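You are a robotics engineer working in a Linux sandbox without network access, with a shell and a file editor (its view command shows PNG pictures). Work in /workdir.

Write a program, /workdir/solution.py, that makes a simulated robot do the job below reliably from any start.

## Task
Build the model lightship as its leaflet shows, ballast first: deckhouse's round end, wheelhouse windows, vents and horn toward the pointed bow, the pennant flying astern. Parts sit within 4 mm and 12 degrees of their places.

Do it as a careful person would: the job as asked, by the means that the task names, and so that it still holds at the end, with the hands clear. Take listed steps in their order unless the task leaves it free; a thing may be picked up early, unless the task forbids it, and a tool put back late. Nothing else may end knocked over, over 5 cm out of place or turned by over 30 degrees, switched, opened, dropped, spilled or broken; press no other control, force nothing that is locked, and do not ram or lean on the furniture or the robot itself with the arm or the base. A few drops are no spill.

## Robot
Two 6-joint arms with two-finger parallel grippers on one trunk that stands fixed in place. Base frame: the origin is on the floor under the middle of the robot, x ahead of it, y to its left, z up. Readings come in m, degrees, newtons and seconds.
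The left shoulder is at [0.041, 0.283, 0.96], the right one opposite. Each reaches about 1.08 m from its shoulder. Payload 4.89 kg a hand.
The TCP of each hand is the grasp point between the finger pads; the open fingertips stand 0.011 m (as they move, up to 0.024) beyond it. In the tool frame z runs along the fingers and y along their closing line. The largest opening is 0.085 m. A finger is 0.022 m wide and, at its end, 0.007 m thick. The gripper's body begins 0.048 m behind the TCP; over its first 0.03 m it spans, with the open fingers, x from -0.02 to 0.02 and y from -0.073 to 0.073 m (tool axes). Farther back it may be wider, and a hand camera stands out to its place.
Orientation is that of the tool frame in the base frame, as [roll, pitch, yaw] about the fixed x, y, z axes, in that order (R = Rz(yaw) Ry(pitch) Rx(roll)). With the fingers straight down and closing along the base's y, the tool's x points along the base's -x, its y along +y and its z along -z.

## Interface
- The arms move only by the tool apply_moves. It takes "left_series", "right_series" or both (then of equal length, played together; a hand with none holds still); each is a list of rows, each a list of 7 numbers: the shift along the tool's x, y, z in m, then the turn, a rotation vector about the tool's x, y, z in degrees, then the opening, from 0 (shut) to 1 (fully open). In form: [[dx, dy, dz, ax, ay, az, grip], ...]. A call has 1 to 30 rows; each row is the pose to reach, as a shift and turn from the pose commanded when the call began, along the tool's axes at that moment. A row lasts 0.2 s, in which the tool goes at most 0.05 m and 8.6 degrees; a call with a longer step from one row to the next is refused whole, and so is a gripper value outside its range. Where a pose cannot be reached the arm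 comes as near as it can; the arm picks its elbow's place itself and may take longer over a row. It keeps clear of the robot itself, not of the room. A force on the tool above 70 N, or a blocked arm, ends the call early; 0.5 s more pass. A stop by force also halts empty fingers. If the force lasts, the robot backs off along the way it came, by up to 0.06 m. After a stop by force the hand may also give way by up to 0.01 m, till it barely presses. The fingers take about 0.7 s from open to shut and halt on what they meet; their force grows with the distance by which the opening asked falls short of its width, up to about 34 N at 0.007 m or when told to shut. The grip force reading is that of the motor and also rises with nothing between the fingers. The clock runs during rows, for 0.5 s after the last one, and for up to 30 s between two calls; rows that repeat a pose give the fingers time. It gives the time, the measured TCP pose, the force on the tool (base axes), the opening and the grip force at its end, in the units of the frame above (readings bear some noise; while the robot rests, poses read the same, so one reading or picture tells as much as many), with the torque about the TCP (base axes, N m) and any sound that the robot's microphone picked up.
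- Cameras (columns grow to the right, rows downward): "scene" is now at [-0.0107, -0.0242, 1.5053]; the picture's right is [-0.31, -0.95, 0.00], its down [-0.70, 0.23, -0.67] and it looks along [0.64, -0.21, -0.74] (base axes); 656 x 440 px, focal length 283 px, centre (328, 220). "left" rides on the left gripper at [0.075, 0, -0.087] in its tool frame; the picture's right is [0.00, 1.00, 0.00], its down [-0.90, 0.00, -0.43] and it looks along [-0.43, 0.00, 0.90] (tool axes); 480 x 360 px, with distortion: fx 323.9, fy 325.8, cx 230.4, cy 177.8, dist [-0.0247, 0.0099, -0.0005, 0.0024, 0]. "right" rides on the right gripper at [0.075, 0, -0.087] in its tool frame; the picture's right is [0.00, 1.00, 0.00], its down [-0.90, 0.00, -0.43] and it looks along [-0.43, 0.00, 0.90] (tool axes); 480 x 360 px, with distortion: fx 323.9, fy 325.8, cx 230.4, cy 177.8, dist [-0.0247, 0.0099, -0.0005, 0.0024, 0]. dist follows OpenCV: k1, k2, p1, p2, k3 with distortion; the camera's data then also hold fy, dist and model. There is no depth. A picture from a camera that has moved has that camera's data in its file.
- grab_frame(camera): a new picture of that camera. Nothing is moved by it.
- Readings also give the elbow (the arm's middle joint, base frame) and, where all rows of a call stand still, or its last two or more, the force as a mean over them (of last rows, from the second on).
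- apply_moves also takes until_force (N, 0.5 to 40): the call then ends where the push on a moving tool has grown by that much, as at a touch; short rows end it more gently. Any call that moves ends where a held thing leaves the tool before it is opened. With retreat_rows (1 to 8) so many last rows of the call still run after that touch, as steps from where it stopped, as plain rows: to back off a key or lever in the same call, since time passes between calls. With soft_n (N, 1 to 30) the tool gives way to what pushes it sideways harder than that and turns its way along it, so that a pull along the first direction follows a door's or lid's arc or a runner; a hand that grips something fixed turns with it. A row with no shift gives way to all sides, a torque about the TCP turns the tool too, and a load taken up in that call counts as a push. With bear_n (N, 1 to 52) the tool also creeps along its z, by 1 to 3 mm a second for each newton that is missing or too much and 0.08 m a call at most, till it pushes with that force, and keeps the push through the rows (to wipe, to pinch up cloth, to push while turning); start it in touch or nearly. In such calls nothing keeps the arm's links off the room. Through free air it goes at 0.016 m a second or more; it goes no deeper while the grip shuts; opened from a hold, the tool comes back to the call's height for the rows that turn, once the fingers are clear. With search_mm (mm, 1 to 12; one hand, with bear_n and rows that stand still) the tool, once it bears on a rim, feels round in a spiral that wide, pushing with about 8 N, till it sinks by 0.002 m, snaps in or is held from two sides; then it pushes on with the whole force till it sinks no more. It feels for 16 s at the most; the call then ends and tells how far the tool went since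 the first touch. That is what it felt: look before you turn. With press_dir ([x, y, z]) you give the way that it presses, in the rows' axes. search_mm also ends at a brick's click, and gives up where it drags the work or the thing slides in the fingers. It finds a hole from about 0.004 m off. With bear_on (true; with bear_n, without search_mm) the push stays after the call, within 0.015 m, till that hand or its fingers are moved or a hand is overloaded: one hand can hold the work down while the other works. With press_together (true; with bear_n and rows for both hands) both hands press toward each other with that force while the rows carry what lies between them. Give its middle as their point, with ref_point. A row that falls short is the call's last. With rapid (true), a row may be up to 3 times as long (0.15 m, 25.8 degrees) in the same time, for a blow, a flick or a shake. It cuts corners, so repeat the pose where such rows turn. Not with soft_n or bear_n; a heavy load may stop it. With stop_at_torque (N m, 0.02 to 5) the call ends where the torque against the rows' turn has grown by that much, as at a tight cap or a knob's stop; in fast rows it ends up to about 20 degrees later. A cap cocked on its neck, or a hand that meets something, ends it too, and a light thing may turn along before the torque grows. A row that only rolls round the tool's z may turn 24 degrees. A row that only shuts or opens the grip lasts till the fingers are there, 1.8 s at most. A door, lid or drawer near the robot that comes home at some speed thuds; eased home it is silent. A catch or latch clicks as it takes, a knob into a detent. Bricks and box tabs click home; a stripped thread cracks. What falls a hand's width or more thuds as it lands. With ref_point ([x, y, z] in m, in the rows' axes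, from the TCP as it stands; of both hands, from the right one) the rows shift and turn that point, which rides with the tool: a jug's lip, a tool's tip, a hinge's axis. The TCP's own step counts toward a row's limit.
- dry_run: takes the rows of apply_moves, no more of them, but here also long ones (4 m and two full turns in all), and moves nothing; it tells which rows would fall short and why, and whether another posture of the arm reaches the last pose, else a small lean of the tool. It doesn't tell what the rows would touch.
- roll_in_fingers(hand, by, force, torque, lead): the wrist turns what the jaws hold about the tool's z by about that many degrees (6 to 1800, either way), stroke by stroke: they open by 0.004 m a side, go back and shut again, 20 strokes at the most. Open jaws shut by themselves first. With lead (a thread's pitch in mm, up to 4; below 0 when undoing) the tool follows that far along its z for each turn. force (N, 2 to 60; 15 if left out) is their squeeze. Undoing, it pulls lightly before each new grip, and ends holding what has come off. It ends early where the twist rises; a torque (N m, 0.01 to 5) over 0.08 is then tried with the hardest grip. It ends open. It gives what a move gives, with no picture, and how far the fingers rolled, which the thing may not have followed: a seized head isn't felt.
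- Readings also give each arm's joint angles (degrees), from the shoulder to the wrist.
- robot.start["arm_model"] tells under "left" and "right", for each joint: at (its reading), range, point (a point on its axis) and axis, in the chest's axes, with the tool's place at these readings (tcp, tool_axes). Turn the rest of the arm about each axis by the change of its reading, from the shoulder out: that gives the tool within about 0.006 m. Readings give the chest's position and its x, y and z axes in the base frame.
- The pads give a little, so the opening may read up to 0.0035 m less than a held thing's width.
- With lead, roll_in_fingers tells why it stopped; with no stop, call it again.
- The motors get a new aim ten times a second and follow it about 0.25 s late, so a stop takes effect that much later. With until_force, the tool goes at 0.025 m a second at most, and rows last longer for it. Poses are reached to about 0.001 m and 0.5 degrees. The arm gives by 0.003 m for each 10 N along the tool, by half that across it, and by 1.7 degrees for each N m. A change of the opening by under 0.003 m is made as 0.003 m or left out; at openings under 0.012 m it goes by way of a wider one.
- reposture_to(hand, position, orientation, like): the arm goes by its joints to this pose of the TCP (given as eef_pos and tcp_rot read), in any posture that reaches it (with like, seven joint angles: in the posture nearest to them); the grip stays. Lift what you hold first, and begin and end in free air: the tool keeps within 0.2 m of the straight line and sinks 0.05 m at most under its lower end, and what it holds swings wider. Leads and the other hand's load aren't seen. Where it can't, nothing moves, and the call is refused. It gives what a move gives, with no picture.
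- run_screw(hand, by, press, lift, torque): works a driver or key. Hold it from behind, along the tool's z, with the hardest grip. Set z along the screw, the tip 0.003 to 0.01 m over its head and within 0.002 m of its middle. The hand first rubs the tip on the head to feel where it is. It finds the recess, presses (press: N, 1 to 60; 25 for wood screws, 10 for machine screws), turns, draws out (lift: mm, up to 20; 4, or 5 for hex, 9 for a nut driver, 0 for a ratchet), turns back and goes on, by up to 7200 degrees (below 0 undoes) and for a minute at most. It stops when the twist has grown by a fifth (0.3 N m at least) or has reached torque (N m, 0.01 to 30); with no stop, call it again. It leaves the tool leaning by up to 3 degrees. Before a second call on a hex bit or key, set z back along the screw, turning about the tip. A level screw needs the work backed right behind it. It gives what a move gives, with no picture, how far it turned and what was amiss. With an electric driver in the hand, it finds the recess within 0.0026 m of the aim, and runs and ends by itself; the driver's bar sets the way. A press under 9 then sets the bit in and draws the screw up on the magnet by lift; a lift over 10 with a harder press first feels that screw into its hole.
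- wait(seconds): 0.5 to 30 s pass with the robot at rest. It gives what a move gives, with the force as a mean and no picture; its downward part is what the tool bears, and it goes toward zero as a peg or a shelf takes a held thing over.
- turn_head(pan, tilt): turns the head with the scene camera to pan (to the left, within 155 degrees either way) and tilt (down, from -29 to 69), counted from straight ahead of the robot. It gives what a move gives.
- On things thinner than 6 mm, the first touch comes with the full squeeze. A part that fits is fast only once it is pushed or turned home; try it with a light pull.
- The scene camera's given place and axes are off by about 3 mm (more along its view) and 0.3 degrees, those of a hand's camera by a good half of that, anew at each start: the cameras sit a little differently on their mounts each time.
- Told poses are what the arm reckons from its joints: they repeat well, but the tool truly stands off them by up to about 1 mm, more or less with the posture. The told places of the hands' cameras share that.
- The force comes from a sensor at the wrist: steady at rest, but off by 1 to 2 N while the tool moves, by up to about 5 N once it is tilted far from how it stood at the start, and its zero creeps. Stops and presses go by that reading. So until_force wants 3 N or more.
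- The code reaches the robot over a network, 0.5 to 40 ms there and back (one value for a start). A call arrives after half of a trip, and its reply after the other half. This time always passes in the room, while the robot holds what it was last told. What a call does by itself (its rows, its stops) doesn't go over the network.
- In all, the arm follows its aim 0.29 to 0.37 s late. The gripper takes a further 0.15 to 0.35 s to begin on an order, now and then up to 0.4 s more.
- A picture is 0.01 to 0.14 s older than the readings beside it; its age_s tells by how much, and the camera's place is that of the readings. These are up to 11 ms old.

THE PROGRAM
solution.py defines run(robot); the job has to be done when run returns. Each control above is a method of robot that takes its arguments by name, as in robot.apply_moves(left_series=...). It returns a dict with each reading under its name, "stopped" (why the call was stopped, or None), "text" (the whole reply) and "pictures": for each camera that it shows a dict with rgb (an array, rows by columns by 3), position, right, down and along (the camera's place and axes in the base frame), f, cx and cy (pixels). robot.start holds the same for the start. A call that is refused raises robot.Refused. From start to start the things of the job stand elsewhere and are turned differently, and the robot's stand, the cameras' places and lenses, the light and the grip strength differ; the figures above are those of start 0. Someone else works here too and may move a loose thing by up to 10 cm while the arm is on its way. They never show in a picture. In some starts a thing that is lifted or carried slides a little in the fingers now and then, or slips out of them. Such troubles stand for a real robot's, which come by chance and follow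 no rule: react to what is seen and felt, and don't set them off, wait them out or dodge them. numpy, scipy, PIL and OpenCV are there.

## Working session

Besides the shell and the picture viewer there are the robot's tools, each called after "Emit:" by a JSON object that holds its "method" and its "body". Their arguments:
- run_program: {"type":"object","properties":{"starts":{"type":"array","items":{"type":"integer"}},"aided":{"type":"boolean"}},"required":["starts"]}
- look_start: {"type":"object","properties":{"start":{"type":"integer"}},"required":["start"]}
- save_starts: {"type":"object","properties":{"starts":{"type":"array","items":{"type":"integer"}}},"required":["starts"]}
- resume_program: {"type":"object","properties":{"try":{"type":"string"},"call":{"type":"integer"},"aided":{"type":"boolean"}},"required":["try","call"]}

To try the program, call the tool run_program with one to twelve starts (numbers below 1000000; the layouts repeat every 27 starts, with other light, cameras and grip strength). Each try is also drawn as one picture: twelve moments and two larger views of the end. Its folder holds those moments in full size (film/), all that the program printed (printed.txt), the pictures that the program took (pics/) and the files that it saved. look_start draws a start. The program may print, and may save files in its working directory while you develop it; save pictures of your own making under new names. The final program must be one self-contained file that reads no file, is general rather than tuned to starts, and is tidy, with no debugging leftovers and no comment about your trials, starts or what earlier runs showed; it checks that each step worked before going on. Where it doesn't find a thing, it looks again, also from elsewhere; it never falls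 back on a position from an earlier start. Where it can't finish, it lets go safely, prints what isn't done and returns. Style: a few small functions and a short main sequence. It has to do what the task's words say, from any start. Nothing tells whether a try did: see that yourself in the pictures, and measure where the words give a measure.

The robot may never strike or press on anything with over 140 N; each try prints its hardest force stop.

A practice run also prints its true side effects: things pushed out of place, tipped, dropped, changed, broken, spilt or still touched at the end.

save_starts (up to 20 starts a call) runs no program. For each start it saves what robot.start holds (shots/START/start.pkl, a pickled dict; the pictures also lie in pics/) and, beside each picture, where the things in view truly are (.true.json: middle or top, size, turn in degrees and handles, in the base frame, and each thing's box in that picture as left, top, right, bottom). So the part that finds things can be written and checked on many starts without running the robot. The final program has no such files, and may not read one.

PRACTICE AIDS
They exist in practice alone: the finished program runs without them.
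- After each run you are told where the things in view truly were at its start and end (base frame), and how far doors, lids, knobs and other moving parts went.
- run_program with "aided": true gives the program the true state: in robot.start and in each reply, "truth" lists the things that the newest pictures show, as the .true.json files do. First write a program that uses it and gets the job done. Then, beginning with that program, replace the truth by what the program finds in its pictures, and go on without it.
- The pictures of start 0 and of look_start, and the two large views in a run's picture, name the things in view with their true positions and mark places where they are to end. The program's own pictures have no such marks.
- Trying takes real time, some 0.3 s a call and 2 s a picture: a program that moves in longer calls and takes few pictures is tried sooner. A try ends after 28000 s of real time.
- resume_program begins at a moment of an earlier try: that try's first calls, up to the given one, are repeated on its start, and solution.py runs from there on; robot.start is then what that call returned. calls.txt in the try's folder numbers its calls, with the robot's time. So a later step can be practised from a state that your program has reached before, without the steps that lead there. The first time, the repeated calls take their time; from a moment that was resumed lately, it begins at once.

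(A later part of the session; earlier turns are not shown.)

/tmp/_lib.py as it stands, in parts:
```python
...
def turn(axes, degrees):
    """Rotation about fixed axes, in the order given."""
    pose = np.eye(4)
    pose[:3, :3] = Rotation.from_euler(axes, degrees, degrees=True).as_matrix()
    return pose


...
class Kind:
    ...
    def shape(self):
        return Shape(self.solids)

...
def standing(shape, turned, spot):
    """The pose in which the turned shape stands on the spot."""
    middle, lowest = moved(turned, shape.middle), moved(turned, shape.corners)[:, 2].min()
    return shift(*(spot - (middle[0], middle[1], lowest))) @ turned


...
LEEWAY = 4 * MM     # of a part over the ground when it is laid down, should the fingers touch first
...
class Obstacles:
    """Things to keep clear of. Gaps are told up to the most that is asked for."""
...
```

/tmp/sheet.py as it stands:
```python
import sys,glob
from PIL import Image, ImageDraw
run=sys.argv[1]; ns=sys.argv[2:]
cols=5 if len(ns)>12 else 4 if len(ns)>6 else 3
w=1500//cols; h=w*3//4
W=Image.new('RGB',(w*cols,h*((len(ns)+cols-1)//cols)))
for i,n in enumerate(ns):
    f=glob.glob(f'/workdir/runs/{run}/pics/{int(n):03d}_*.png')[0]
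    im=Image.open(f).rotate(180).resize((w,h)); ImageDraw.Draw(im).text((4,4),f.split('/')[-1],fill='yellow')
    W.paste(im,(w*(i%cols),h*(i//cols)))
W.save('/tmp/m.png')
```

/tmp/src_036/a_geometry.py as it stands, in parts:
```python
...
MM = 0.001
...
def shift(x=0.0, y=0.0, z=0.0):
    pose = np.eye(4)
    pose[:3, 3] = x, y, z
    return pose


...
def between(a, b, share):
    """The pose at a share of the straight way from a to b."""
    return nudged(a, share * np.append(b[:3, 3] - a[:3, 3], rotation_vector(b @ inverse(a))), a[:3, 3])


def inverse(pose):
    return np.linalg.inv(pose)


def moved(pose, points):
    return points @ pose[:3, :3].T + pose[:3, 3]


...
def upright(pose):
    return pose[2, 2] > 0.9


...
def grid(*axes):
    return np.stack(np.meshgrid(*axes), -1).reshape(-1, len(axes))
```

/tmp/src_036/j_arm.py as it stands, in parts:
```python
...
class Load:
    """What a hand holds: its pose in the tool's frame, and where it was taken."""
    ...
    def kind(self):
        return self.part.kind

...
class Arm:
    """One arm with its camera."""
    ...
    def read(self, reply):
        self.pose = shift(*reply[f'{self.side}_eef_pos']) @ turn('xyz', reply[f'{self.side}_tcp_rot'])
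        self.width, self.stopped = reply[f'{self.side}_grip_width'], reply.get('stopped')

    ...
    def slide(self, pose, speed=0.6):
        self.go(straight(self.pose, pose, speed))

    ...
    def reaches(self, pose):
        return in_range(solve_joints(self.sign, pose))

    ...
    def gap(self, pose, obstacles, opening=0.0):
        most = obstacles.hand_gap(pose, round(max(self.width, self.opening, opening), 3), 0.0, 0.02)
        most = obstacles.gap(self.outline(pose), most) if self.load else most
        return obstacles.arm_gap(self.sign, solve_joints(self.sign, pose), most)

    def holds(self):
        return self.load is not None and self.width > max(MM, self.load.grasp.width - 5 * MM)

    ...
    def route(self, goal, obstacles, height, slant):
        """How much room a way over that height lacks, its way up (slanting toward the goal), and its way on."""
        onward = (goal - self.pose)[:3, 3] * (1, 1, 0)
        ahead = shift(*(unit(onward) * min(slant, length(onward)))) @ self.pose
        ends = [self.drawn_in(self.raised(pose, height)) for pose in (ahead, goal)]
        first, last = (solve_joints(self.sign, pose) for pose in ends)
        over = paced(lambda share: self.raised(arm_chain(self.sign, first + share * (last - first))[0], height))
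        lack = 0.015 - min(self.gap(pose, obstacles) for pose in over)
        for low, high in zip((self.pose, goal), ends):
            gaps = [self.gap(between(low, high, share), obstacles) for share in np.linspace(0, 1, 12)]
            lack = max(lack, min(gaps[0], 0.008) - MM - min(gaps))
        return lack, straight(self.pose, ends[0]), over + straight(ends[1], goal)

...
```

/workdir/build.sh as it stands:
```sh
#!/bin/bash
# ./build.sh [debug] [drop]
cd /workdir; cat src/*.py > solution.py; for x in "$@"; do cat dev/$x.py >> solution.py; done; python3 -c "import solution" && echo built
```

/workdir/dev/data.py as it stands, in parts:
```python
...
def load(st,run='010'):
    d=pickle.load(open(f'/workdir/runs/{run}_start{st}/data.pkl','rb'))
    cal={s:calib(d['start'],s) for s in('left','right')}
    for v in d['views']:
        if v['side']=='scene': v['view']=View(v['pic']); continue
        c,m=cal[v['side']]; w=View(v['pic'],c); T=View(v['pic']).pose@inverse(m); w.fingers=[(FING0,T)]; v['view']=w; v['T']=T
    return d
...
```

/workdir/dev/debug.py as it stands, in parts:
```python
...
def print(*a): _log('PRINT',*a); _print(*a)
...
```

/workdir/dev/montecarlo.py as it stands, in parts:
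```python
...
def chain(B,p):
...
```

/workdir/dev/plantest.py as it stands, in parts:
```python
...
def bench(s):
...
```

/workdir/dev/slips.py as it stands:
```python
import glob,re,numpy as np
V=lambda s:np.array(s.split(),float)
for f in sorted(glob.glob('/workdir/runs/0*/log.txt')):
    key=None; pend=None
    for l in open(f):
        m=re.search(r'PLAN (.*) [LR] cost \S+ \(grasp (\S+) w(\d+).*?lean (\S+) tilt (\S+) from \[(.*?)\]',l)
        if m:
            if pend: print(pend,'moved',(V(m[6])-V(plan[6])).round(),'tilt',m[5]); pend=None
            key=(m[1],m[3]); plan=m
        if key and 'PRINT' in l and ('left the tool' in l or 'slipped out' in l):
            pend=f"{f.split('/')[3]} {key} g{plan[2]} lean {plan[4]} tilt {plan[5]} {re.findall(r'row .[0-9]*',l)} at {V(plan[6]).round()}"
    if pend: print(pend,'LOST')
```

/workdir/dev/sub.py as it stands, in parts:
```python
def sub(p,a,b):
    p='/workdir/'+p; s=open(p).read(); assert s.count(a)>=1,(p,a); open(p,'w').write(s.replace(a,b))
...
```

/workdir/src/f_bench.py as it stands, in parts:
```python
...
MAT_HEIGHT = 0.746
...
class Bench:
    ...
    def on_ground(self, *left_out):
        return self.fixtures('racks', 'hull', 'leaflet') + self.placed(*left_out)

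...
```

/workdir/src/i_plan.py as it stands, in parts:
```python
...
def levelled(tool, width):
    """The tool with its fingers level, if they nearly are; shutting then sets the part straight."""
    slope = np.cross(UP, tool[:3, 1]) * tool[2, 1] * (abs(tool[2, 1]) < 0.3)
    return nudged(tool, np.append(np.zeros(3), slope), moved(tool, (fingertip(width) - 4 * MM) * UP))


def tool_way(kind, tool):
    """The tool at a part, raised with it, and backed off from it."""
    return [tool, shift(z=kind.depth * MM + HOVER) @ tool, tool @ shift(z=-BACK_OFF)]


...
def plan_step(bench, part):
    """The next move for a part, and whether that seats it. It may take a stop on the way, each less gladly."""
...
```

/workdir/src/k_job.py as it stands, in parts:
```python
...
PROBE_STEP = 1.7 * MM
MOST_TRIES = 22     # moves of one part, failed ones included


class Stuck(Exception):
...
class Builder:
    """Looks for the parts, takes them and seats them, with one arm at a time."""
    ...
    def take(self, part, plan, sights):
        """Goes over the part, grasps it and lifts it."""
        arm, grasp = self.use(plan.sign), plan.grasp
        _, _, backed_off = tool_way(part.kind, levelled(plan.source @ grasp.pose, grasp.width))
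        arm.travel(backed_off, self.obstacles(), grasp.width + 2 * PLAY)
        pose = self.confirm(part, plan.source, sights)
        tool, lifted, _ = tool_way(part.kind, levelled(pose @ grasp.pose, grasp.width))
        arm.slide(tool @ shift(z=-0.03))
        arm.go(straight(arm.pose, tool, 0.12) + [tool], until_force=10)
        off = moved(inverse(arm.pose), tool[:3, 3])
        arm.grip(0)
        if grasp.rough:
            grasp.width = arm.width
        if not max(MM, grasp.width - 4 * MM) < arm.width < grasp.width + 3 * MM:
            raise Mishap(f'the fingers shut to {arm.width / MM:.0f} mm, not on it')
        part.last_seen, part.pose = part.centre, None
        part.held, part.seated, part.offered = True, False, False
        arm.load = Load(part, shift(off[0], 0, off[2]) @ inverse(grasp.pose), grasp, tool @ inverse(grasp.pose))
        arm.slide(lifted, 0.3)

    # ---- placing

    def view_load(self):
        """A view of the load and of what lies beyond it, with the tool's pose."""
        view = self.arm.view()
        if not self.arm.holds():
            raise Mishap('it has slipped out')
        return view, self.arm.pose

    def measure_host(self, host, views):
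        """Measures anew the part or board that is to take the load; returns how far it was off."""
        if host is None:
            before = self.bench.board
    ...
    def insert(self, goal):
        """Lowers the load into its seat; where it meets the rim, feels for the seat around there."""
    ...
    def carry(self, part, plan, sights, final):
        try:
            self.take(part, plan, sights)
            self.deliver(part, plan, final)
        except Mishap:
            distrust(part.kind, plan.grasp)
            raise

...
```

```bash
cd /workdir && python dev/slips.py | cut -c1-170 | sed 's/_start/ /'; python /tmp/sheet.py 045_start340 437 440 445 463 466
```

```text
013 108 ('cowl vent', '15') g0.0 lean 0,0 tilt 0 ['row 5'] at [ 253. -179.   25.] moved [-2.  3.  0.] tilt 1
013 108 ('lifeboat', '21') g0.6 lean 2,0 tilt 2 ['row 9'] at [  -9. -178.   15.] moved [  7. -17.  -8.] tilt 77
013 111 ('wheelhouse', '40') g0.0 lean 15,15 tilt 0 ['row 9'] at [367. -73.  25.] moved [-46.  43.  -8.] tilt 84
014 125 ('deckhouse', '50') g0.0 lean 0,0 tilt 0 ['row 5'] at [323.  87.  15.] moved [ 2. 11.  0.] tilt 0
014 130 ('fog horn', '28') g4.4 lean 15,75 tilt 88 ['row 5'] at [ -10. -176.    7.] moved [20.  2. -0.] tilt 92
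014 139 ('lifeboat', '21') g1.2 lean 31,30 tilt 1 ['row 4'] at [ -55. -173.   16.] LOST
014 140 ('pennant', '12') g1.2 lean 0,0 tilt 0 ['row 7'] at [-305.  -46.   40.] moved [28. 20.  0.] tilt 0
015 162 ('funnel', '22') g2.0 lean 31,60 tilt 91 ['row 14'] at [ -12. -175.   12.] moved [-6.  3. -0.] tilt 90
015 162 ('lantern', '24') g0.6 lean 8,8 tilt 86 ['row 1'] at [-316.   98.   12.] moved [ 0. -8.  7.] tilt 0
015 163 ('cowl vent', '18') g4.1 lean 20,20 tilt 91 ['row 4'] at [-250. -151.    8.] moved [ 1.  1. -0.] tilt 88
015 164 ('skylight', '34') g5.6 lean 1,64 tilt 151 ['row 20'] at [-353. -232.   10.] moved [330. 143.   4.] tilt 150
015 164 ('skylight', '34') g8.6 lean 45,19 tilt 150 ['row 18'] at [-23. -89.  14.] moved [404. -31.  54.] tilt 0
020 199 ('deckhouse', '50') g0.0 lean 0,0 tilt 0 ['row 5'] at [360.  20.  15.] moved [ 0. 10.  0.] tilt 0
020 199 ('fog horn', '18') g4.4 lean 4,4 tilt 87 ['row 11'] at [ -45. -224.    2.] moved [30. 21.  2.] tilt 88
020 199 ('fog horn', '18') g4.4 lean 3,3 tilt 88 ['row 13'] at [ -14. -203.    3.] moved [-21.  34.   4.] tilt 88
021 202 ('windlass', '17') g0.8 lean 1,0 tilt 1 ['row 4'] at [ 341. -211.   13.] moved [-2.  0.  0.] tilt 1
022 204 ('windlass', '17') g2.0 lean 13,13 tilt 92 ['row 5'] at [384. -54.  13.] moved [-395. -120.   -0.] tilt 93
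022 205 ('ballast', '26') g0.6 lean 11,0 tilt 11 ['row 4'] at [-423. -192.   15.] moved [-16.  12.  -2.] tilt 7
022 205 ('pennant', '12') g1.2 lean 0,0 tilt 0 ['row 9'] at [-272. -198.   34.] moved [-16.  57. -15.] tilt 46
023 213 ('fog horn', '28') g3.6 lean 31,30 tilt 8 ['row 13'] at [ 341. -100.   19.] moved [-66.  47. -11.] tilt 90
024 243 ('pennant', '12') g2.6 lean 15,15 tilt 1 [] at [-230. -166.   39.] moved [-116.  110.  -30.] tilt 63
025 253 ('deckhouse', '50') g0.0 lean 0,0 tilt 0 ['row 5'] at [360.  20.  15.] moved [ 1. -1.  0.] tilt 0
025 253 ('fog horn', '28') g3.6 lean 31,60 tilt 91 ['row 5'] at [ -10. -155.    8.] LOST
025 267 ('windlass', '17') g0.8 lean 0,0 tilt 0 ['row 11'] at [ 295. -183.   19.] moved [-33. 120.  -8.] tilt 98
030 255 ('deckhouse', '50') g1.6 lean 0,0 tilt 0 ['row 1'] at [295.  26.  16.] moved [ 0. -1. -0.] tilt 0
031 303 ('ballast', '60') g2.0 lean 44,45 tilt 89 ['row 5'] at [-261.    5.   14.] moved [-5.  1. -0.] tilt 90
033 307 ('deckhouse', '50') g0.0 lean 0,0 tilt 0 ['row 5'] at [360.  19.  15.] moved [0. 1. 0.] tilt 0
033 307 ('windlass', '17') g0.8 lean 1,0 tilt 1 ['row 5'] at [282. -51.  19.] moved [ 17. -16.  -6.] tilt 91
033 308 ('ballast', '26') g0.6 lean 0,0 tilt 0 ['row 9'] at [-311.  129.   17.] LOST
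033 309 ('lifeboat', '49') g3.4 lean 24,45 tilt 67 [] at [-144.  -36.   90.] moved [  24. -139.  -82.] tilt 77
033 310 ('mast', '13') g6.3 lean 20,20 tilt 90 ['row 17'] at [209.  36.   8.] moved [-10.  24.  -0.] tilt 90
033 312 ('ballast', '26') g0.6 lean 1,0 tilt 1 ['row 4'] at [-286. -186.   16.] moved [13.  6. -0.] tilt 0
033 312 ('deckhouse', '50') g0.0 lean 0,0 tilt 0 ['row 4'] at [391.  54.  15.] moved [-0. -2. -0.] tilt 0
034 313 ('lifeboat', '26') g3.7 lean 3,3 tilt 161 ['row 6'] at [ -27. -179.   15.] moved [-79.  14.  -1.] tilt 156
035 325 ('cowl vent', '15') g0.0 lean 1,0 tilt 1 ['row 5'] at [-209.  -93.   25.] moved [-34.  -4.  -5.] tilt 46
035 327 ('windlass', '17') g0.8 lean 1,0 tilt 1 ['row 5'] at [290.  76.  19.] moved [-0. -0.  0.] tilt 0
037 340 ('deckhouse', '50') g0.0 lean 1,0 tilt 1 ['row 5'] at [358.  83.  16.] moved [ 0.  0. -0.] tilt 0
037 340 ('deckhouse', '50') g0.5 lean 0,0 tilt 0 ['row 5'] at [358.  84.  15.] moved [-19.  -2.   0.] tilt 0
037 350 ('windlass', '17') g0.8 lean 1,0 tilt 1 ['row 4'] at [ 235. -156.   19.] moved [ -3. -17.  -6.] tilt 92
044 340 ('fog horn', '28') g1.4 lean 15,15 tilt 0 ['row 4'] at [-301. -114.   29.] moved [2. 3. 3.] tilt 13
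045 340 ('windlass', '17') g0.8 lean 0,0 tilt 0 ['row 5'] at [ -28. -210.   14.] LOST
```

View /tmp/m.png

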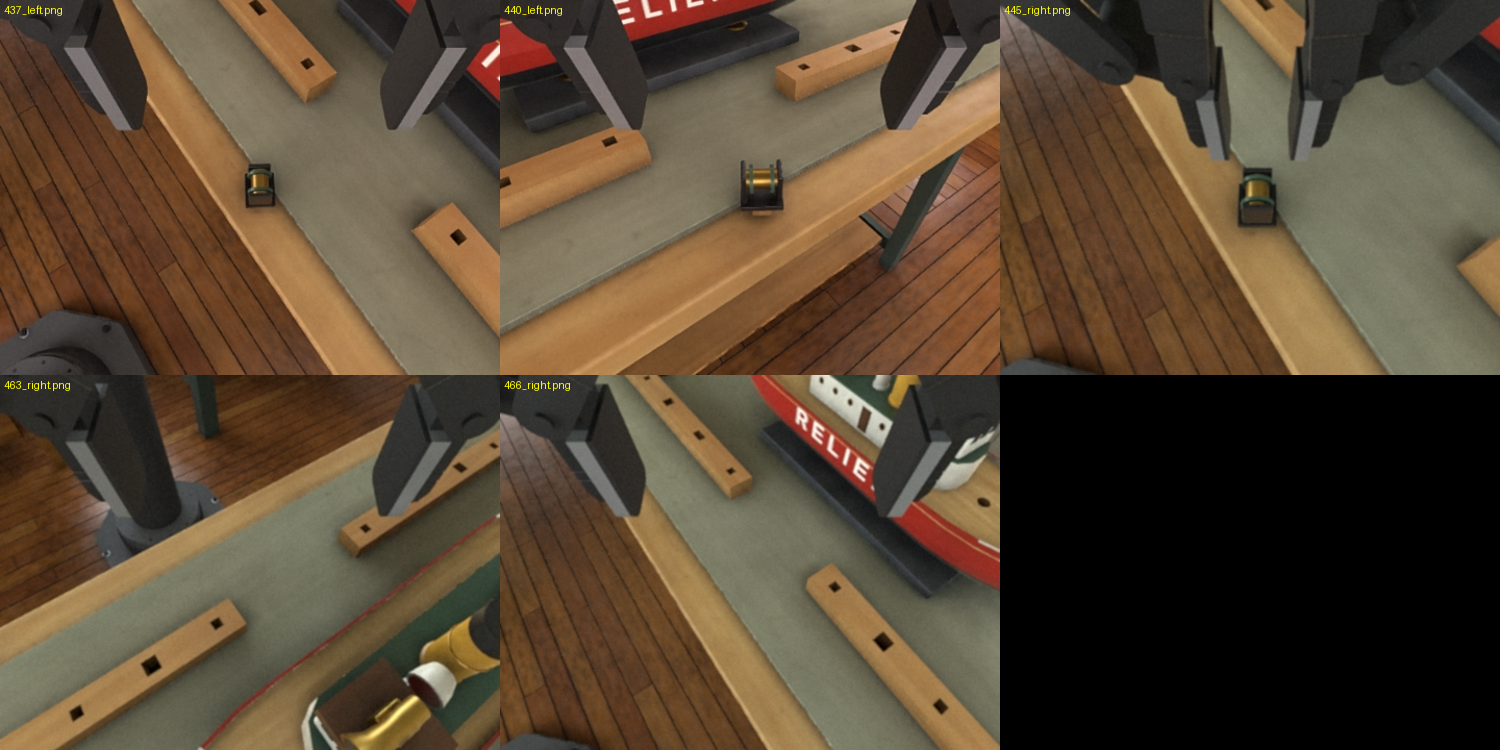

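```bash
cd /workdir && export OMP_NUM_THREADS=1; python - <<'E'
exec(open('/workdir/dev/sub.py').read())
sub('src/k_job.py','''        arm.slide(lifted, 0.3)

''','''        arm.slide(lifted, 0.3)

    def draw_inward(self):
        """Brings the load away from the table's edge while it is still low, as far as there is room."""
        arm, board, obstacles = self.arm, self.bench.board, self.obstacles()
        outside = INNER_LINE - moved(inverse(board) @ arm.pose @ arm.load.pose, arm.load.kind.shape.middle)[1]
        steps = grid(np.linspace(-0.06, 0.06, 5), np.arange(outside, 0.02, -0.015), (0.005, 0.02, 0.04))
        for step in sorted(steps, key=lambda step: 0.2 * abs(step[0]) - step[1] + step[2]):
            goal = shift(*board[:3, :3] @ step) @ arm.pose
            if arm.reaches(goal) and arm.lack(arm.pose, goal, obstacles) <= 0:
                arm.slide(goal)
                return

''')
sub('src/k_job.py','''            self.take(part, plan, sights)
''','''            self.take(part, plan, sights)
            self.draw_inward()
''')
sub('src/k_job.py','''MOST_TRIES = 22     # moves of one part, failed ones included
''','''MOST_TRIES = 22         # moves of one part, failed ones included
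INNER_LINE = -82 * MM   # on the board, between the racks and the hull
''')
sub('src/j_arm.py','''        lack = 0.015 - min(self.gap(pose, obstacles) for pose in over)
        for low, high in zip((self.pose, goal), ends):
            gaps = [self.gap(between(low, high, share), obstacles) for share in np.linspace(0, 1, 12)]
            lack = max(lack, min(gaps[0], 0.008) - MM - min(gaps))
''','''        lack = max(0.015 - min(self.gap(pose, obstacles) for pose in over),
                   self.lack(self.pose, ends[0], obstacles), self.lack(goal, ends[1], obstacles))
''')
sub('src/j_arm.py','''    def holds(self):
''','''    def lack(self, start, end, obstacles):
        """How much room a straight way lacks. It may be nearly as tight as its start."""
        gaps = [self.gap(between(start, end, share), obstacles) for share in np.linspace(0, 1, 12)]
        return min(gaps[0], 0.008) - MM - min(gaps)

    def holds(self):
''')
E
grep -n "def grid" -A3 src/a_geometry.py; ./build.sh; cat > dev/inward.py <<'E'
import sys; sys.path.insert(0,'/workdir/dev')
from plantest import *
for s in map(int,sys.argv[1:]):
    B=bench(s); b=Builder.__new__(Builder); b.bench=B; out=[]
    for p in B.parts:
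        for hop in range(3 if p.pose is not None else 0):
            y0=moved(inverse(B.board),p.centre)[1]
            if y0>-.103 and upright(p.pose): break
            pl,fin=plan_step(B,p)
            if not pl: break
            a=Arm.__new__(Arm); a.sign=pl.sign; a.width=pl.grasp.width; a.opening=0; b.arm=a
            a.pose=start=tool_way(p.kind,levelled(pl.source@pl.grasp.pose,a.width))[1]; a.load=Load(p,inverse(pl.grasp.pose),pl.grasp,None); p.pose=None
            a.slide=lambda g:setattr(a,'pose',g); t=time.time(); b.draw_inward(); t=time.time()-t
            d=B.board[:3,:3].T@(a.pose-start)[:3,3]*1000
            if y0<-.103:
                hover=tool_way(p.kind,pl.goal@pl.grasp.pose)[1]; ob=b.obstacles()
                r=next(((h,sl) for h,sl in product((0.09, 0.13, 0.17, 0.21, 0.25, 0.32),(.1,.05,0)) if a.route(hover,ob,MAT_HEIGHT+h,sl)[0]<=0),'LACK')
                out.append(f"{p.kind.name[:6]} {y0*1000:.0f}>{y0*1000+d[1]:.0f} x{d[0]:.0f} z{d[2]:.0f} g{a.gap(start,ob)*1000:.0f}/{a.gap(a.pose,ob)*1000:.0f} {t:.0f}s {r}")
            if fin: break
            p.pose=shift(z=0 if upright(pl.goal) else -LEEWAY)@pl.goal; p.stops+=1
        p.pose=B.goal(p); p.seated=True
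    print(s,' | '.join(out),flush=True)
E
(timeout 560 python dev/inward.py 16 10 0 > /tmp/a.txt 2>&1 &  timeout 560 python dev/inward.py 4 26 13 > /tmp/b.txt 2>&1; wait); cat /tmp/a.txt /tmp/b.txt
```

```text
89:def grid(*axes):
90-    return np.stack(np.meshgrid(*axes), -1).reshape(-1, len(axes))
91-
92-
built
16 ballas -192>-83 x-30 z5 g20/20 0s (0.09, 0.05) | cowl v -154>-82 x0 z5 g15/12 0s (0.13, 0) | lifebo -152>-82 x-0 z5 g20/10 0s (0.17, 0) | funnel -207>-127 x-30 z40 g20/9 1s (0.17, 0.1) | wheelh -187>-82 x-60 z5 g20/18 0s (0.17, 0.1) | fog ho -135>-82 x-0 z5 g20/9 0s (0.21, 0) | pennan -198>-82 x0 z5 g20/11 0s (0.13, 0.1) | windla -210>-97 x0 z5 g20/8 0s (0.21, 0.1) | mast -120>-82 x0 z5 g20/20 0s (0.13, 0.1) | mast -120>-82 x0 z5 g19/20 0s (0.17, 0.1)
10 ballas -164>-82 x0 z5 g16/7 0s (0.13, 0.05) | cowl v -168>-82 x0 z5 g20/11 0s (0.13, 0.1) | lifebo -132>-97 x-0 z5 g20/15 0s (0.17, 0.1) | funnel -207>-82 x-60 z5 g20/10 0s (0.17, 0.1) | wheelh -183>-82 x0 z5 g20/17 0s (0.17, 0.1) | fog ho -223>-127 x-30 z40 g16/9 1s (0.21, 0.1) | pennan -183>-82 x-30 z5 g20/20 0s (0.13, 0.1) | skylig -209>-97 x0 z5 g20/7 0s (0.13, 0) | mast -120>-82 x-0 z5 g20/20 0s (0.13, 0.1) | mast -120>-82 x-0 z5 g19/20 0s (0.17, 0.1)
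0 cowl v -181>-82 x0 z5 g20/18 0s (0.13, 0.1) | cowl v -198>-82 x-0 z20 g20/9 0s (0.13, 0.05) | lifebo -175>-127 x0 z20 g20/9 1s (0.09, 0.1) | lifebo -175>-82 x-0 z5 g20/10 0s (0.17, 0) | wheelh -171>-82 x0 z5 g20/13 0s (0.17, 0) | fog ho -175>-82 x-0 z5 g20/14 0s (0.13, 0.1) | fog ho -120>-82 x-0 z5 g6/20 0s (0.21, 0.1) | pennan -166>-82 x0 z5 g17/13 0s (0.13, 0.05) | mast -120>-82 x0 z5 g20/20 0s (0.13, 0.1) | mast -120>-82 x0 z5 g19/20 0s (0.17, 0.1)
4 ballas -192>-142 x-60 z5 g20/16 1s (0.17, 0) | cowl v -167>-97 x-60 z5 g15/16 0s (0.09, 0.1) | cowl v -175>-82 x60 z5 g20/8 0s (0.13, 0.05) | lifebo -173>-112 x0 z5 g20/9 0s (0.17, 0.05) | fog ho -169>-82 x30 z5 g18/7 0s (0.17, 0.1) | pennan -203>-82 x0 z5 g20/9 0s (0.13, 0.05) | windla -208>-82 x30 z5 g20/8 0s (0.13, 0) | skylig -162>-82 x0 z5 g20/16 0s (0.09, 0.1) | skylig -175>-82 x0 z5 g20/11 0s (0.13, 0) | mast -120>-82 x-0 z5 g20/20 0s (0.13, 0.1) | mast -120>-82 x-0 z5 g19/20 0s (0.17, 0.1)
26 cowl v -199>-82 x-0 z5 g20/16 0s (0.13, 0.1) | lifebo -120>-82 x0 z5 g20/9 0s (0.17, 0.05) | fog ho -219>-82 x0 z40 g20/10 0s (0.09, 0.1) | fog ho -115>-82 x0 z5 g20/7 0s (0.21, 0.1) | pennan -172>-82 x60 z5 g20/17 0s (0.13, 0.1) | windla -156>-82 x-0 z5 g14/18 0s (0.13, 0.1) | skylig -211>-97 x-0 z5 g20/7 0s (0.17, 0.05) | mast -120>-82 x0 z5 g20/20 0s (0.13, 0.1) | mast -120>-82 x0 z5 g19/20 0s (0.17, 0.1) | lanter -227>-82 x-30 z5 g20/8 0s (0.21, 0.05) | lanter -163>-82 x0 z5 g17/12 0s (0.21, 0.1)
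13 cowl v -212>-82 x-0 z5 g20/11 0s (0.13, 0.05) | lifebo -147>-82 x-0 z5 g12/10 0s (0.09, 0.1) | lifebo -120>-82 x-30 z5 g17/9 0s (0.17, 0.1) | wheelh -120>-82 x-0 z5 g20/20 0s (0.17, 0.1) | pennan -165>-82 x-0 z5 g14/18 0s (0.13, 0.05) | windla -211>-127 x-60 z5 g20/11 1s (0.13, 0.1) | mast -120>-82 x0 z5 g20/20 0s (0.13, 0.1) | mast -120>-82 x0 z5 g19/20 0s (0.17, 0.1) | lanter -170>-82 x0 z5 g20/16 0s (0.17, 0)
```

```bash
cd /workdir && export OMP_NUM_THREADS=1; cat > dev/corridor.py <<'E'
import sys; sys.path.insert(0,'/workdir/dev')
from montecarlo import *
for seed in map(int,sys.argv[1:]):
    rng=np.random.default_rng(seed); i=[2,3,4,7,8,9,10,6,13,5][seed%10]
    while True:
        s=int(rng.integers(27)); B=bench(s); p=B.parts[i]; k=p.kind
        for q in B.parts[:i]: q.pose=B.goal(q); q.seated=True
        rests=k.rests[1:]; h=np.array([moved(r,k.shape.centre_of_mass)[2]-moved(r,k.shape.corners)[:,2].min() for r in rests]); w=h**-3
        r=int(rng.choice(len(rests),p=w/w.sum())); c=np.array([rng.uniform(-.22,.22),rng.uniform(-.1,-.058),0])
        p.pose=standing(k.shape,turn('z',rng.random()*360)@rests[r],moved(B.board,c)); gap=Obstacles(B.on_ground(p)).gap(moved(p.pose,k.shape.skin),.05)
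        if gap>0: break
    t=time.time(); print(seed,k.name,f'r{r+1}',(c[:2]*1000).round(),f'gap {gap*1000:.0f}',' | '.join(chain(B,p)),f'{time.time()-t:.0f}s',flush=True)
E
(timeout 1100 python dev/corridor.py $(seq 0 29) > /tmp/a.txt 2>&1 &  timeout 1100 python dev/corridor.py $(seq 35 64) > /tmp/b.txt 2>&1; wait); cat /tmp/a.txt /tmp/b.txt | cut -c1-110
```

```text
Still running in the background as job /tmp/bash_jobs.1000/1da4fc92d298 (pid 11435).
```

```bash
cat /tmp/bash_jobs.1000/1da4fc92d298/stdout; cat /workdir/dev/dragtest.py | cut -c1-200
```

```text
0 cowl vent r6 [-219.  -64.] gap 24 R5.7 w49/5,30 t89 | R7.3 w18/44,45 23s
1 cowl vent r8 [-157.  -60.] gap 13 R10.5 w13/21,60 t0 | R0.3 w15/0,0 5s
2 lifeboat r1 [-68. -79.] gap 1 L7.7 w41/20,20 t76 | L7.3 w49/46,30 t0 | R4.2 w21/30,30 246s
3 fog horn r1 [133. -76.] gap 5 R9.4 w30/7,7 t90 | R10.3 w28/60,30 t0 | L4.4 w28/30,30 121s
4 pennant r5 [-10. -82.] gap 2 NONE 86s
5 windlass r3 [  7. -88.] gap 24 R6.1 w38/0,0 t57 | R3.6 w17/27,30 201s
6 skylight r1 [-58. -84.] gap 6 L7.1 w32/0,0 t153 | L9.3 w34/3,64 t86 | L5.1 w34/26,60 t0 | L1.9 w30/0,0 234s
7 wheelhouse r6 [-218.  -66.] gap 6 R2.2 w36/17,30 t0 | R0.6 w40/0,0 3s
8 lantern r3 [-80. -67.] gap 5 R6.1 w23/45,46 t89 | R5.8 w24/59,30 89s
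35 windlass r1 [191. -60.] gap 25 R9.1 w24/38,60 t0 | R1.4 w17/0,0 5s
36 skylight r2 [173. -83.] gap 2 R5.0 w38/0,0 t86 | L4.8 w34/26,60 t0 | L2.0 w30/0,0 379s
37 wheelhouse r4 [-190.  -70.] gap 11 L14.4 w32/20,58 t47 | R6.4 w40/48,15 10s
38 lantern r1 [ 97. -73.] gap 2 L7.0 w24/44,45 2s

def run(robot):
    b=Builder(robot); b.locate_board(); b.survey(); B=b.bench
    names={'ballast':'ballast block','funnel':'ship funnel','pennant':'blue pennant','lantern':'masthead lantern'}
    def truth(arm,p,c):
        ts=[t for t in robot.grab_frame(camera=arm.side)['truth'] if t['name']==names.get(p.kind.name,p.kind.name)]
        return min(ts,key=lambda t:length(np.array(t['centre'])-c),default=dict(centre=[0,0,0]))
    for p in B.parts:
        if p.kind in (MAST,DECKHOUSE,PENNANT,LANTERN): continue
        skin=moved(p.pose,p.kind.shape.skin); walls=Obstacles(B.things(p)[2:])
        if walls.gap(skin,.01)<.002: continue
        way=max((.04*turn('z',a)[:3,0] for a in range(0,360,20) if moved(inverse(B.board),p.centre+.04*turn('z',a)[:3,0])[1]>-.19),key=lambda w:min(walls.gap(skin+w*k,.06) for k in(.5,1)))
        arm=b.arm_for(p.centre); com=moved(p.pose,p.kind.shape.centre_of_mass)
        ts=[shift(*com[:2],skin[:,2].max()+fingertip(0))@turn('z',a)@DOWN for a in (0,45,-45,90,-90)]
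        ob=b.obstacles(p); tool=max(ts,key=lambda t:min(ob.hand_gap(shift(*(way*k))@t,0,0,.01) for k in(0,1)))
        try:
            arm.travel(shift(z=.04)@tool,b.obstacles(),0); t0=truth(arm,p,p.centre)
            arm.slide(shift(z=.006)@tool)
            arm.follow(straight(arm.pose,shift(z=-.008)@tool,.05),until_force=3); z=arm.pose[2,3]-tool[2,3]
            f=robot.wait(seconds=.5)[arm.side+'_force']
            arm.follow(straight(arm.pose,shift(*way)@arm.pose,.1),bear_n=4); z2=arm.pose[2,3]-tool[2,3]
            f2=robot.wait(seconds=.5)[arm.side+'_force']
            arm.follow(straight(arm.pose,shift(z=.06)@arm.pose)); t1=truth(arm,p,p.centre)
            d=np.array(t1['centre'])-t0['centre']
            print(p.kind.name,t0.get('tilt'),t1.get('tilt'),'along',round(d@way/.04*1000),'total',round(length(d)*1000),'z',round(z*1000,1),round(z2*1000,1),f,f2)
        except Exception as e: print(p.kind.name,e)
```

```bash
cd /workdir && ./build.sh debug
```

```text
built
```

Emit:
{"method": "run_program", "body": {"starts": [340,253,139,205,351,355], "aided": false}}

```text
start 340: the program ran to its end; ended at 896 s after 502 calls; force stops 0; side effects: none; picture: runs/046_start340/film.png
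truly, at the start (base frame, m): ballast block middle [0.589, 0.445, 0.761], turned 142.0 degrees; deckhouse middle [0.93, -0.309, 0.761], turned 2.0 degrees; blue pennant middle [0.596, 0.294, 0.777], turned -132.0 degrees; skylight middle [0.905, 0.299, 0.762], turned -53.0 degrees; mast middle [0.665, 0.399, 0.814], turned -85.0 degrees; lifeboat middle [0.665, 0.028, 0.762], turned 36.0 degrees; cowl vent middle [0.651, 0.167, 0.77], turned 19.0 degrees; ship funnel middle [0.642, -0.351, 0.776], turned -117.0 degrees; cowl vent middle [0.791, -0.292, 0.771], turned -17.0 degrees; wheelhouse middle [0.658, -0.296, 0.77], turned -171.0 degrees; mast middle [0.73, -0.348, 0.815], turned -85.0 degrees; fog horn middle [0.954, -0.242, 0.756], turned -54.0 degrees; windlass middle [0.605, 0.05, 0.758], turned -28.0 degrees; masthead lantern middle [0.913, 0.383, 0.764], turned -118.0 degrees; masthead lantern middle [0.704, 0.367, 0.764], turned 167.0 degrees; blue child t-shirt middle [0.751, 0.587, 0.762], its own corners (two of the hem, then the upper outer ends) [[0.703, 0.559, 0.743], [0.755, 0.593, 0.742], [0.789, 0.528, 0.741], [0.698, 0.697, 0.741]], the middle of its top edge [0.794, 0.626, 0.742], 22% lying open
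truly, at the end (base frame, m): deckhouse middle [0.817, 0.041, 0.841], turned -85.0 degrees; blue pennant middle [0.8, 0.24, 0.851], turned -86.0 degrees; skylight middle [0.804, 0.188, 0.83], turned -85.0 degrees; mast middle [0.807, 0.148, 0.874], turned -106.0 degrees; lifeboat middle [0.812, 0.099, 0.86], turned 95.0 degrees; cowl vent middle [0.815, 0.063, 0.868], turned -86.0 degrees; ship funnel middle [0.817, 0.036, 0.88], turned -171.0 degrees; cowl vent middle [0.819, 0.012, 0.868], turned -86.0 degrees; wheelhouse middle [0.821, -0.021, 0.868], turned -85.0 degrees; mast middle [0.826, -0.067, 0.874], turned -53.0 degrees; fog horn middle [0.821, -0.027, 0.9], turned -85.0 degrees; windlass middle [0.829, -0.114, 0.833], turned -85.0 degrees; masthead lantern middle [0.826, -0.067, 0.947], turned -147.0 degrees; masthead lantern middle [0.807, 0.147, 0.947], turned 154.0 degrees
The lightship is built.

start 253: the program ran to its end; ended at 927 s after 515 calls; force stops 0; side effects: none; picture: runs/046_start253/film.png
truly, at the start (base frame, m): ballast block middle [0.607, 0.255, 0.762], turned -137.0 degrees; deckhouse middle [0.75, -0.328, 0.761], turned -98.0 degrees; blue pennant middle [0.592, 0.311, 0.783], turned -30.0 degrees; skylight middle [0.553, 0.142, 0.756], turned -112.0 degrees; mast middle [0.662, 0.41, 0.814], turned -94.0 degrees; lifeboat middle [0.623, 0.033, 0.762], turned 105.0 degrees; cowl vent middle [0.692, 0.216, 0.77], turned -23.0 degrees; ship funnel middle [0.525, -0.285, 0.776], turned -39.0 degrees; cowl vent middle [0.566, -0.249, 0.77], turned 176.0 degrees; wheelhouse middle [0.557, -0.177, 0.77], turned -29.0 degrees; mast middle [0.609, -0.338, 0.815], turned -94.0 degrees; fog horn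 middle [0.536, 0.092, 0.747], turned -126.0 degrees; windlass middle [0.684, -0.246, 0.765], turned 136.0 degrees; masthead lantern middle [0.707, 0.289, 0.764], turned -177.0 degrees; masthead lantern middle [0.83, 0.269, 0.764], turned 180.0 degrees; blue child t-shirt middle [0.776, 0.582, 0.762], its own corners (two of the hem, then the upper outer ends) [[0.724, 0.562, 0.743], [0.78, 0.587, 0.742], [0.804, 0.518, 0.741], [0.74, 0.7, 0.741]], the middle of its top edge [0.824, 0.614, 0.742], 22% lying open
truly, at the end (base frame, m): deckhouse middle [0.755, 0.031, 0.841], turned -94.0 degrees; blue pennant middle [0.77, 0.231, 0.851], turned -94.0 degrees; skylight middle [0.766, 0.179, 0.83], turned 86.0 degrees; mast middle [0.763, 0.139, 0.874], turned -111.0 degrees; lifeboat middle [0.759, 0.09, 0.86], turned 86.0 degrees; cowl vent middle [0.756, 0.054, 0.868], turned -97.0 degrees; ship funnel middle [0.755, 0.027, 0.88], turned -13.0 degrees; cowl vent middle [0.753, 0.003, 0.868], turned -94.0 degrees; wheelhouse middle [0.75, -0.03, 0.868], turned -94.0 degrees; mast middle [0.747, -0.075, 0.874], turned -80.0 degrees; fog horn middle [0.749, -0.036, 0.9], turned -94.0 degrees; windlass middle [0.744, -0.122, 0.833], turned 86.0 degrees; masthead lantern middle [0.763, 0.14, 0.947], turned 176.0 degrees; masthead lantern middle [0.747, -0.075, 0.947], turned 69.0 degrees
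The lightship is built.

start 139: the program ran to its end; ended at 918 s after 525 calls; force stops 0; side effects: none; picture: runs/046_start139/film.png
truly, at the start (base frame, m): ballast block middle [0.581, 0.323, 0.762], turned -25.0 degrees; deckhouse middle [0.847, -0.344, 0.761], turned -85.0 degrees; blue pennant middle [0.586, 0.121, 0.777], turned 116.0 degrees; skylight middle [0.619, 0.223, 0.762], turned -179.0 degrees; mast middle [0.652, 0.34, 0.814], turned -85.0 degrees; lifeboat middle [0.624, 0.022, 0.762], turned 112.0 degrees; cowl vent middle [0.705, -0.002, 0.77], turned -180.0 degrees; ship funnel middle [0.786, -0.414, 0.782], turned 13.0 degrees; cowl vent middle [0.663, -0.38, 0.753], turned -84.0 degrees; wheelhouse middle [0.945, -0.356, 0.77], turned 46.0 degrees; mast middle [0.712, -0.407, 0.815], turned -85.0 degrees; fog horn middle [0.652, -0.27, 0.756], turned 5.0 degrees; windlass middle [0.601, -0.12, 0.758], turned 80.0 degrees; masthead lantern middle [0.881, 0.321, 0.764], turned 30.0 degrees; masthead lantern middle [0.694, 0.269, 0.764], turned 108.0 degrees; lightship hull middle [0.801, -0.019, 0.791], turned -85.0 degrees
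truly, at the end (base frame, m): deckhouse middle [0.802, -0.018, 0.841], turned -85.0 degrees; blue pennant middle [0.786, 0.181, 0.851], turned -86.0 degrees; skylight middle [0.789, 0.129, 0.83], turned -88.0 degrees; mast middle [0.792, 0.088, 0.874], turned -102.0 degrees; lifeboat middle [0.798, 0.041, 0.86], turned 95.0 degrees; cowl vent middle [0.8, 0.004, 0.868], turned -86.0 degrees; ship funnel middle [0.802, -0.022, 0.88], turned 24.0 degrees; cowl vent middle [0.804, -0.047, 0.868], turned -87.0 degrees; wheelhouse middle [0.807, -0.08, 0.868], turned -86.0 degrees; mast middle [0.81, -0.127, 0.874], turned -68.0 degrees; fog horn middle [0.807, -0.085, 0.9], turned -86.0 degrees; windlass middle [0.813, -0.173, 0.833], turned 95.0 degrees; masthead lantern middle [0.793, 0.088, 0.947], turned 19.0 degrees; masthead lantern middle [0.81, -0.127, 0.947], turned 108.0 degrees
The lightship is built.

start 205: the program ran to its end; ended at 892 s after 499 calls; force stops 0; side effects: none; picture: runs/046_start205/film.png
truly, at the start (base frame, m): ballast block middle [0.589, 0.445, 0.761], turned 142.0 degrees; deckhouse middle [0.93, -0.309, 0.761], turned 2.0 degrees; blue pennant middle [0.596, 0.294, 0.777], turned -132.0 degrees; skylight middle [0.905, 0.299, 0.762], turned -53.0 degrees; mast middle [0.665, 0.399, 0.814], turned -85.0 degrees; lifeboat middle [0.665, 0.029, 0.762], turned 36.0 degrees; cowl vent middle [0.651, 0.167, 0.77], turned 19.0 degrees; ship funnel middle [0.643, -0.351, 0.776], turned -117.0 degrees; cowl vent middle [0.791, -0.292, 0.771], turned -17.0 degrees; wheelhouse middle [0.658, -0.296, 0.77], turned -171.0 degrees; mast middle [0.73, -0.348, 0.815], turned -85.0 degrees; fog horn middle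 [0.954, -0.242, 0.756], turned -54.0 degrees; windlass middle [0.605, 0.05, 0.758], turned -28.0 degrees; masthead lantern middle [0.913, 0.383, 0.764], turned -118.0 degrees; masthead lantern middle [0.704, 0.367, 0.764], turned 167.0 degrees; lightship hull middle [0.817, 0.041, 0.791], turned -85.0 degrees
truly, at the end (base frame, m): deckhouse middle [0.817, 0.04, 0.841], turned -85.0 degrees; blue pennant middle [0.8, 0.24, 0.851], turned -85.0 degrees; skylight middle [0.804, 0.188, 0.83], turned -85.0 degrees; mast middle [0.807, 0.148, 0.874], turned -97.0 degrees; lifeboat middle [0.812, 0.099, 0.86], turned 96.0 degrees; cowl vent middle [0.815, 0.063, 0.868], turned -86.0 degrees; ship funnel middle [0.817, 0.036, 0.88], turned -180.0 degrees; cowl vent middle [0.82, 0.012, 0.868], turned -84.0 degrees; wheelhouse middle [0.823, -0.021, 0.868], turned -85.0 degrees; mast middle [0.826, -0.067, 0.874], turned -62.0 degrees; fog horn middle [0.823, -0.027, 0.9], turned -85.0 degrees; windlass middle [0.83, -0.113, 0.833], turned -85.0 degrees; masthead lantern middle [0.826, -0.067, 0.947], turned -149.0 degrees; masthead lantern middle [0.807, 0.148, 0.947], turned 156.0 degrees
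lantern: it has moved
The lightship is built.

start 351: the program ran to its end; ended at 1099 s after 596 calls; force stops 0; side effects: none; picture: runs/046_start351/film.png
truly, at the start (base frame, m): ballast block middle [0.992, 0.238, 0.762], turned 5.0 degrees; deckhouse middle [0.813, -0.523, 0.76], turned -102.0 degrees; blue pennant middle [0.67, 0.151, 0.783], turned -54.0 degrees; skylight middle [0.752, 0.172, 0.762], turned 57.0 degrees; mast middle [0.725, 0.287, 0.814], turned -94.0 degrees; lifeboat middle [0.75, 0.029, 0.754], turned -102.0 degrees; cowl vent middle [0.624, -0.069, 0.77], turned 10.0 degrees; ship funnel middle [0.882, -0.46, 0.782], turned 153.0 degrees; cowl vent middle [0.623, -0.33, 0.77], turned 115.0 degrees; wheelhouse middle [0.643, -0.19, 0.763], turned -4.0 degrees; mast middle [0.676, -0.461, 0.815], turned -94.0 degrees; fog horn middle [0.717, -0.388, 0.753], turned 151.0 degrees; windlass middle [0.75, -0.395, 0.765], turned -61.0 degrees; masthead lantern middle [0.907, 0.228, 0.764], turned -147.0 degrees; masthead lantern middle [0.956, 0.184, 0.764], turned 155.0 degrees; blue child t-shirt middle [0.838, 0.46, 0.762], its own corners (two of the hem, then the upper outer ends) [[0.786, 0.44, 0.743], [0.842, 0.466, 0.742], [0.866, 0.396, 0.741], [0.802, 0.578, 0.741]], the middle of its top edge [0.885, 0.492, 0.742], 22% lying open
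truly, at the end (base frame, m): deckhouse middle [0.821, -0.09, 0.841], turned -94.0 degrees; blue pennant middle [0.833, 0.11, 0.851], turned -93.0 degrees; skylight middle [0.83, 0.058, 0.83], turned 86.0 degrees; mast middle [0.827, 0.018, 0.874], turned -4.0 degrees; lifeboat middle [0.826, -0.031, 0.86], turned -94.0 degrees; cowl vent middle [0.823, -0.067, 0.868], turned -94.0 degrees; ship funnel middle [0.821, -0.094, 0.88], turned -178.0 degrees; cowl vent middle [0.819, -0.118, 0.868], turned -94.0 degrees; wheelhouse middle [0.815, -0.151, 0.868], turned -94.0 degrees; mast middle [0.813, -0.197, 0.874], turned -49.0 degrees; fog horn middle [0.815, -0.157, 0.9], turned -94.0 degrees; windlass middle [0.81, -0.244, 0.833], turned 86.0 degrees; masthead lantern middle [0.827, 0.018, 0.947], turned -154.0 degrees; masthead lantern middle [0.813, -0.197, 0.947], turned 119.0 degrees
The lightship is built.

start 355: the program ran to its end; ended at 941 s after 544 calls; force stops 0; side effects: none; picture: runs/046_start355/film.png
truly, at the start (base frame, m): ballast block middle [0.581, 0.323, 0.762], turned -25.0 degrees; deckhouse middle [0.847, -0.344, 0.761], turned -85.0 degrees; blue pennant middle [0.586, 0.121, 0.777], turned 116.0 degrees; skylight middle [0.619, 0.223, 0.762], turned -179.0 degrees; mast middle [0.652, 0.34, 0.814], turned -85.0 degrees; lifeboat middle [0.624, 0.022, 0.762], turned 112.0 degrees; cowl vent middle [0.705, -0.002, 0.77], turned -180.0 degrees; ship funnel middle [0.786, -0.414, 0.782], turned 13.0 degrees; cowl vent middle [0.663, -0.38, 0.753], turned -84.0 degrees; wheelhouse middle [0.945, -0.356, 0.77], turned 46.0 degrees; mast middle [0.712, -0.407, 0.815], turned -85.0 degrees; fog horn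 middle [0.652, -0.27, 0.756], turned 5.0 degrees; windlass middle [0.601, -0.12, 0.758], turned 80.0 degrees; masthead lantern middle [0.881, 0.321, 0.764], turned 30.0 degrees; masthead lantern middle [0.694, 0.269, 0.764], turned 108.0 degrees; lightship hull middle [0.801, -0.019, 0.791], turned -85.0 degrees
truly, at the end (base frame, m): deckhouse middle [0.801, -0.019, 0.841], turned -86.0 degrees; blue pennant middle [0.786, 0.18, 0.851], turned -85.0 degrees; skylight middle [0.79, 0.129, 0.83], turned -85.0 degrees; mast middle [0.792, 0.089, 0.874], turned -95.0 degrees; lifeboat middle [0.797, 0.04, 0.86], turned 95.0 degrees; cowl vent middle [0.8, 0.004, 0.868], turned -86.0 degrees; ship funnel middle [0.802, -0.023, 0.88], turned 25.0 degrees; cowl vent middle [0.803, -0.047, 0.868], turned -86.0 degrees; wheelhouse middle [0.805, -0.081, 0.868], turned -86.0 degrees; mast middle [0.808, -0.127, 0.874], turned -18.0 degrees; fog horn middle [0.805, -0.087, 0.9], turned -86.0 degrees; windlass middle [0.811, -0.173, 0.833], turned 94.0 degrees; masthead lantern middle [0.792, 0.089, 0.947], turned 16.0 degrees; masthead lantern middle [0.809, -0.127, 0.947], turned 113.0 degrees
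deckhouse: it has moved
The lightship is built.
```

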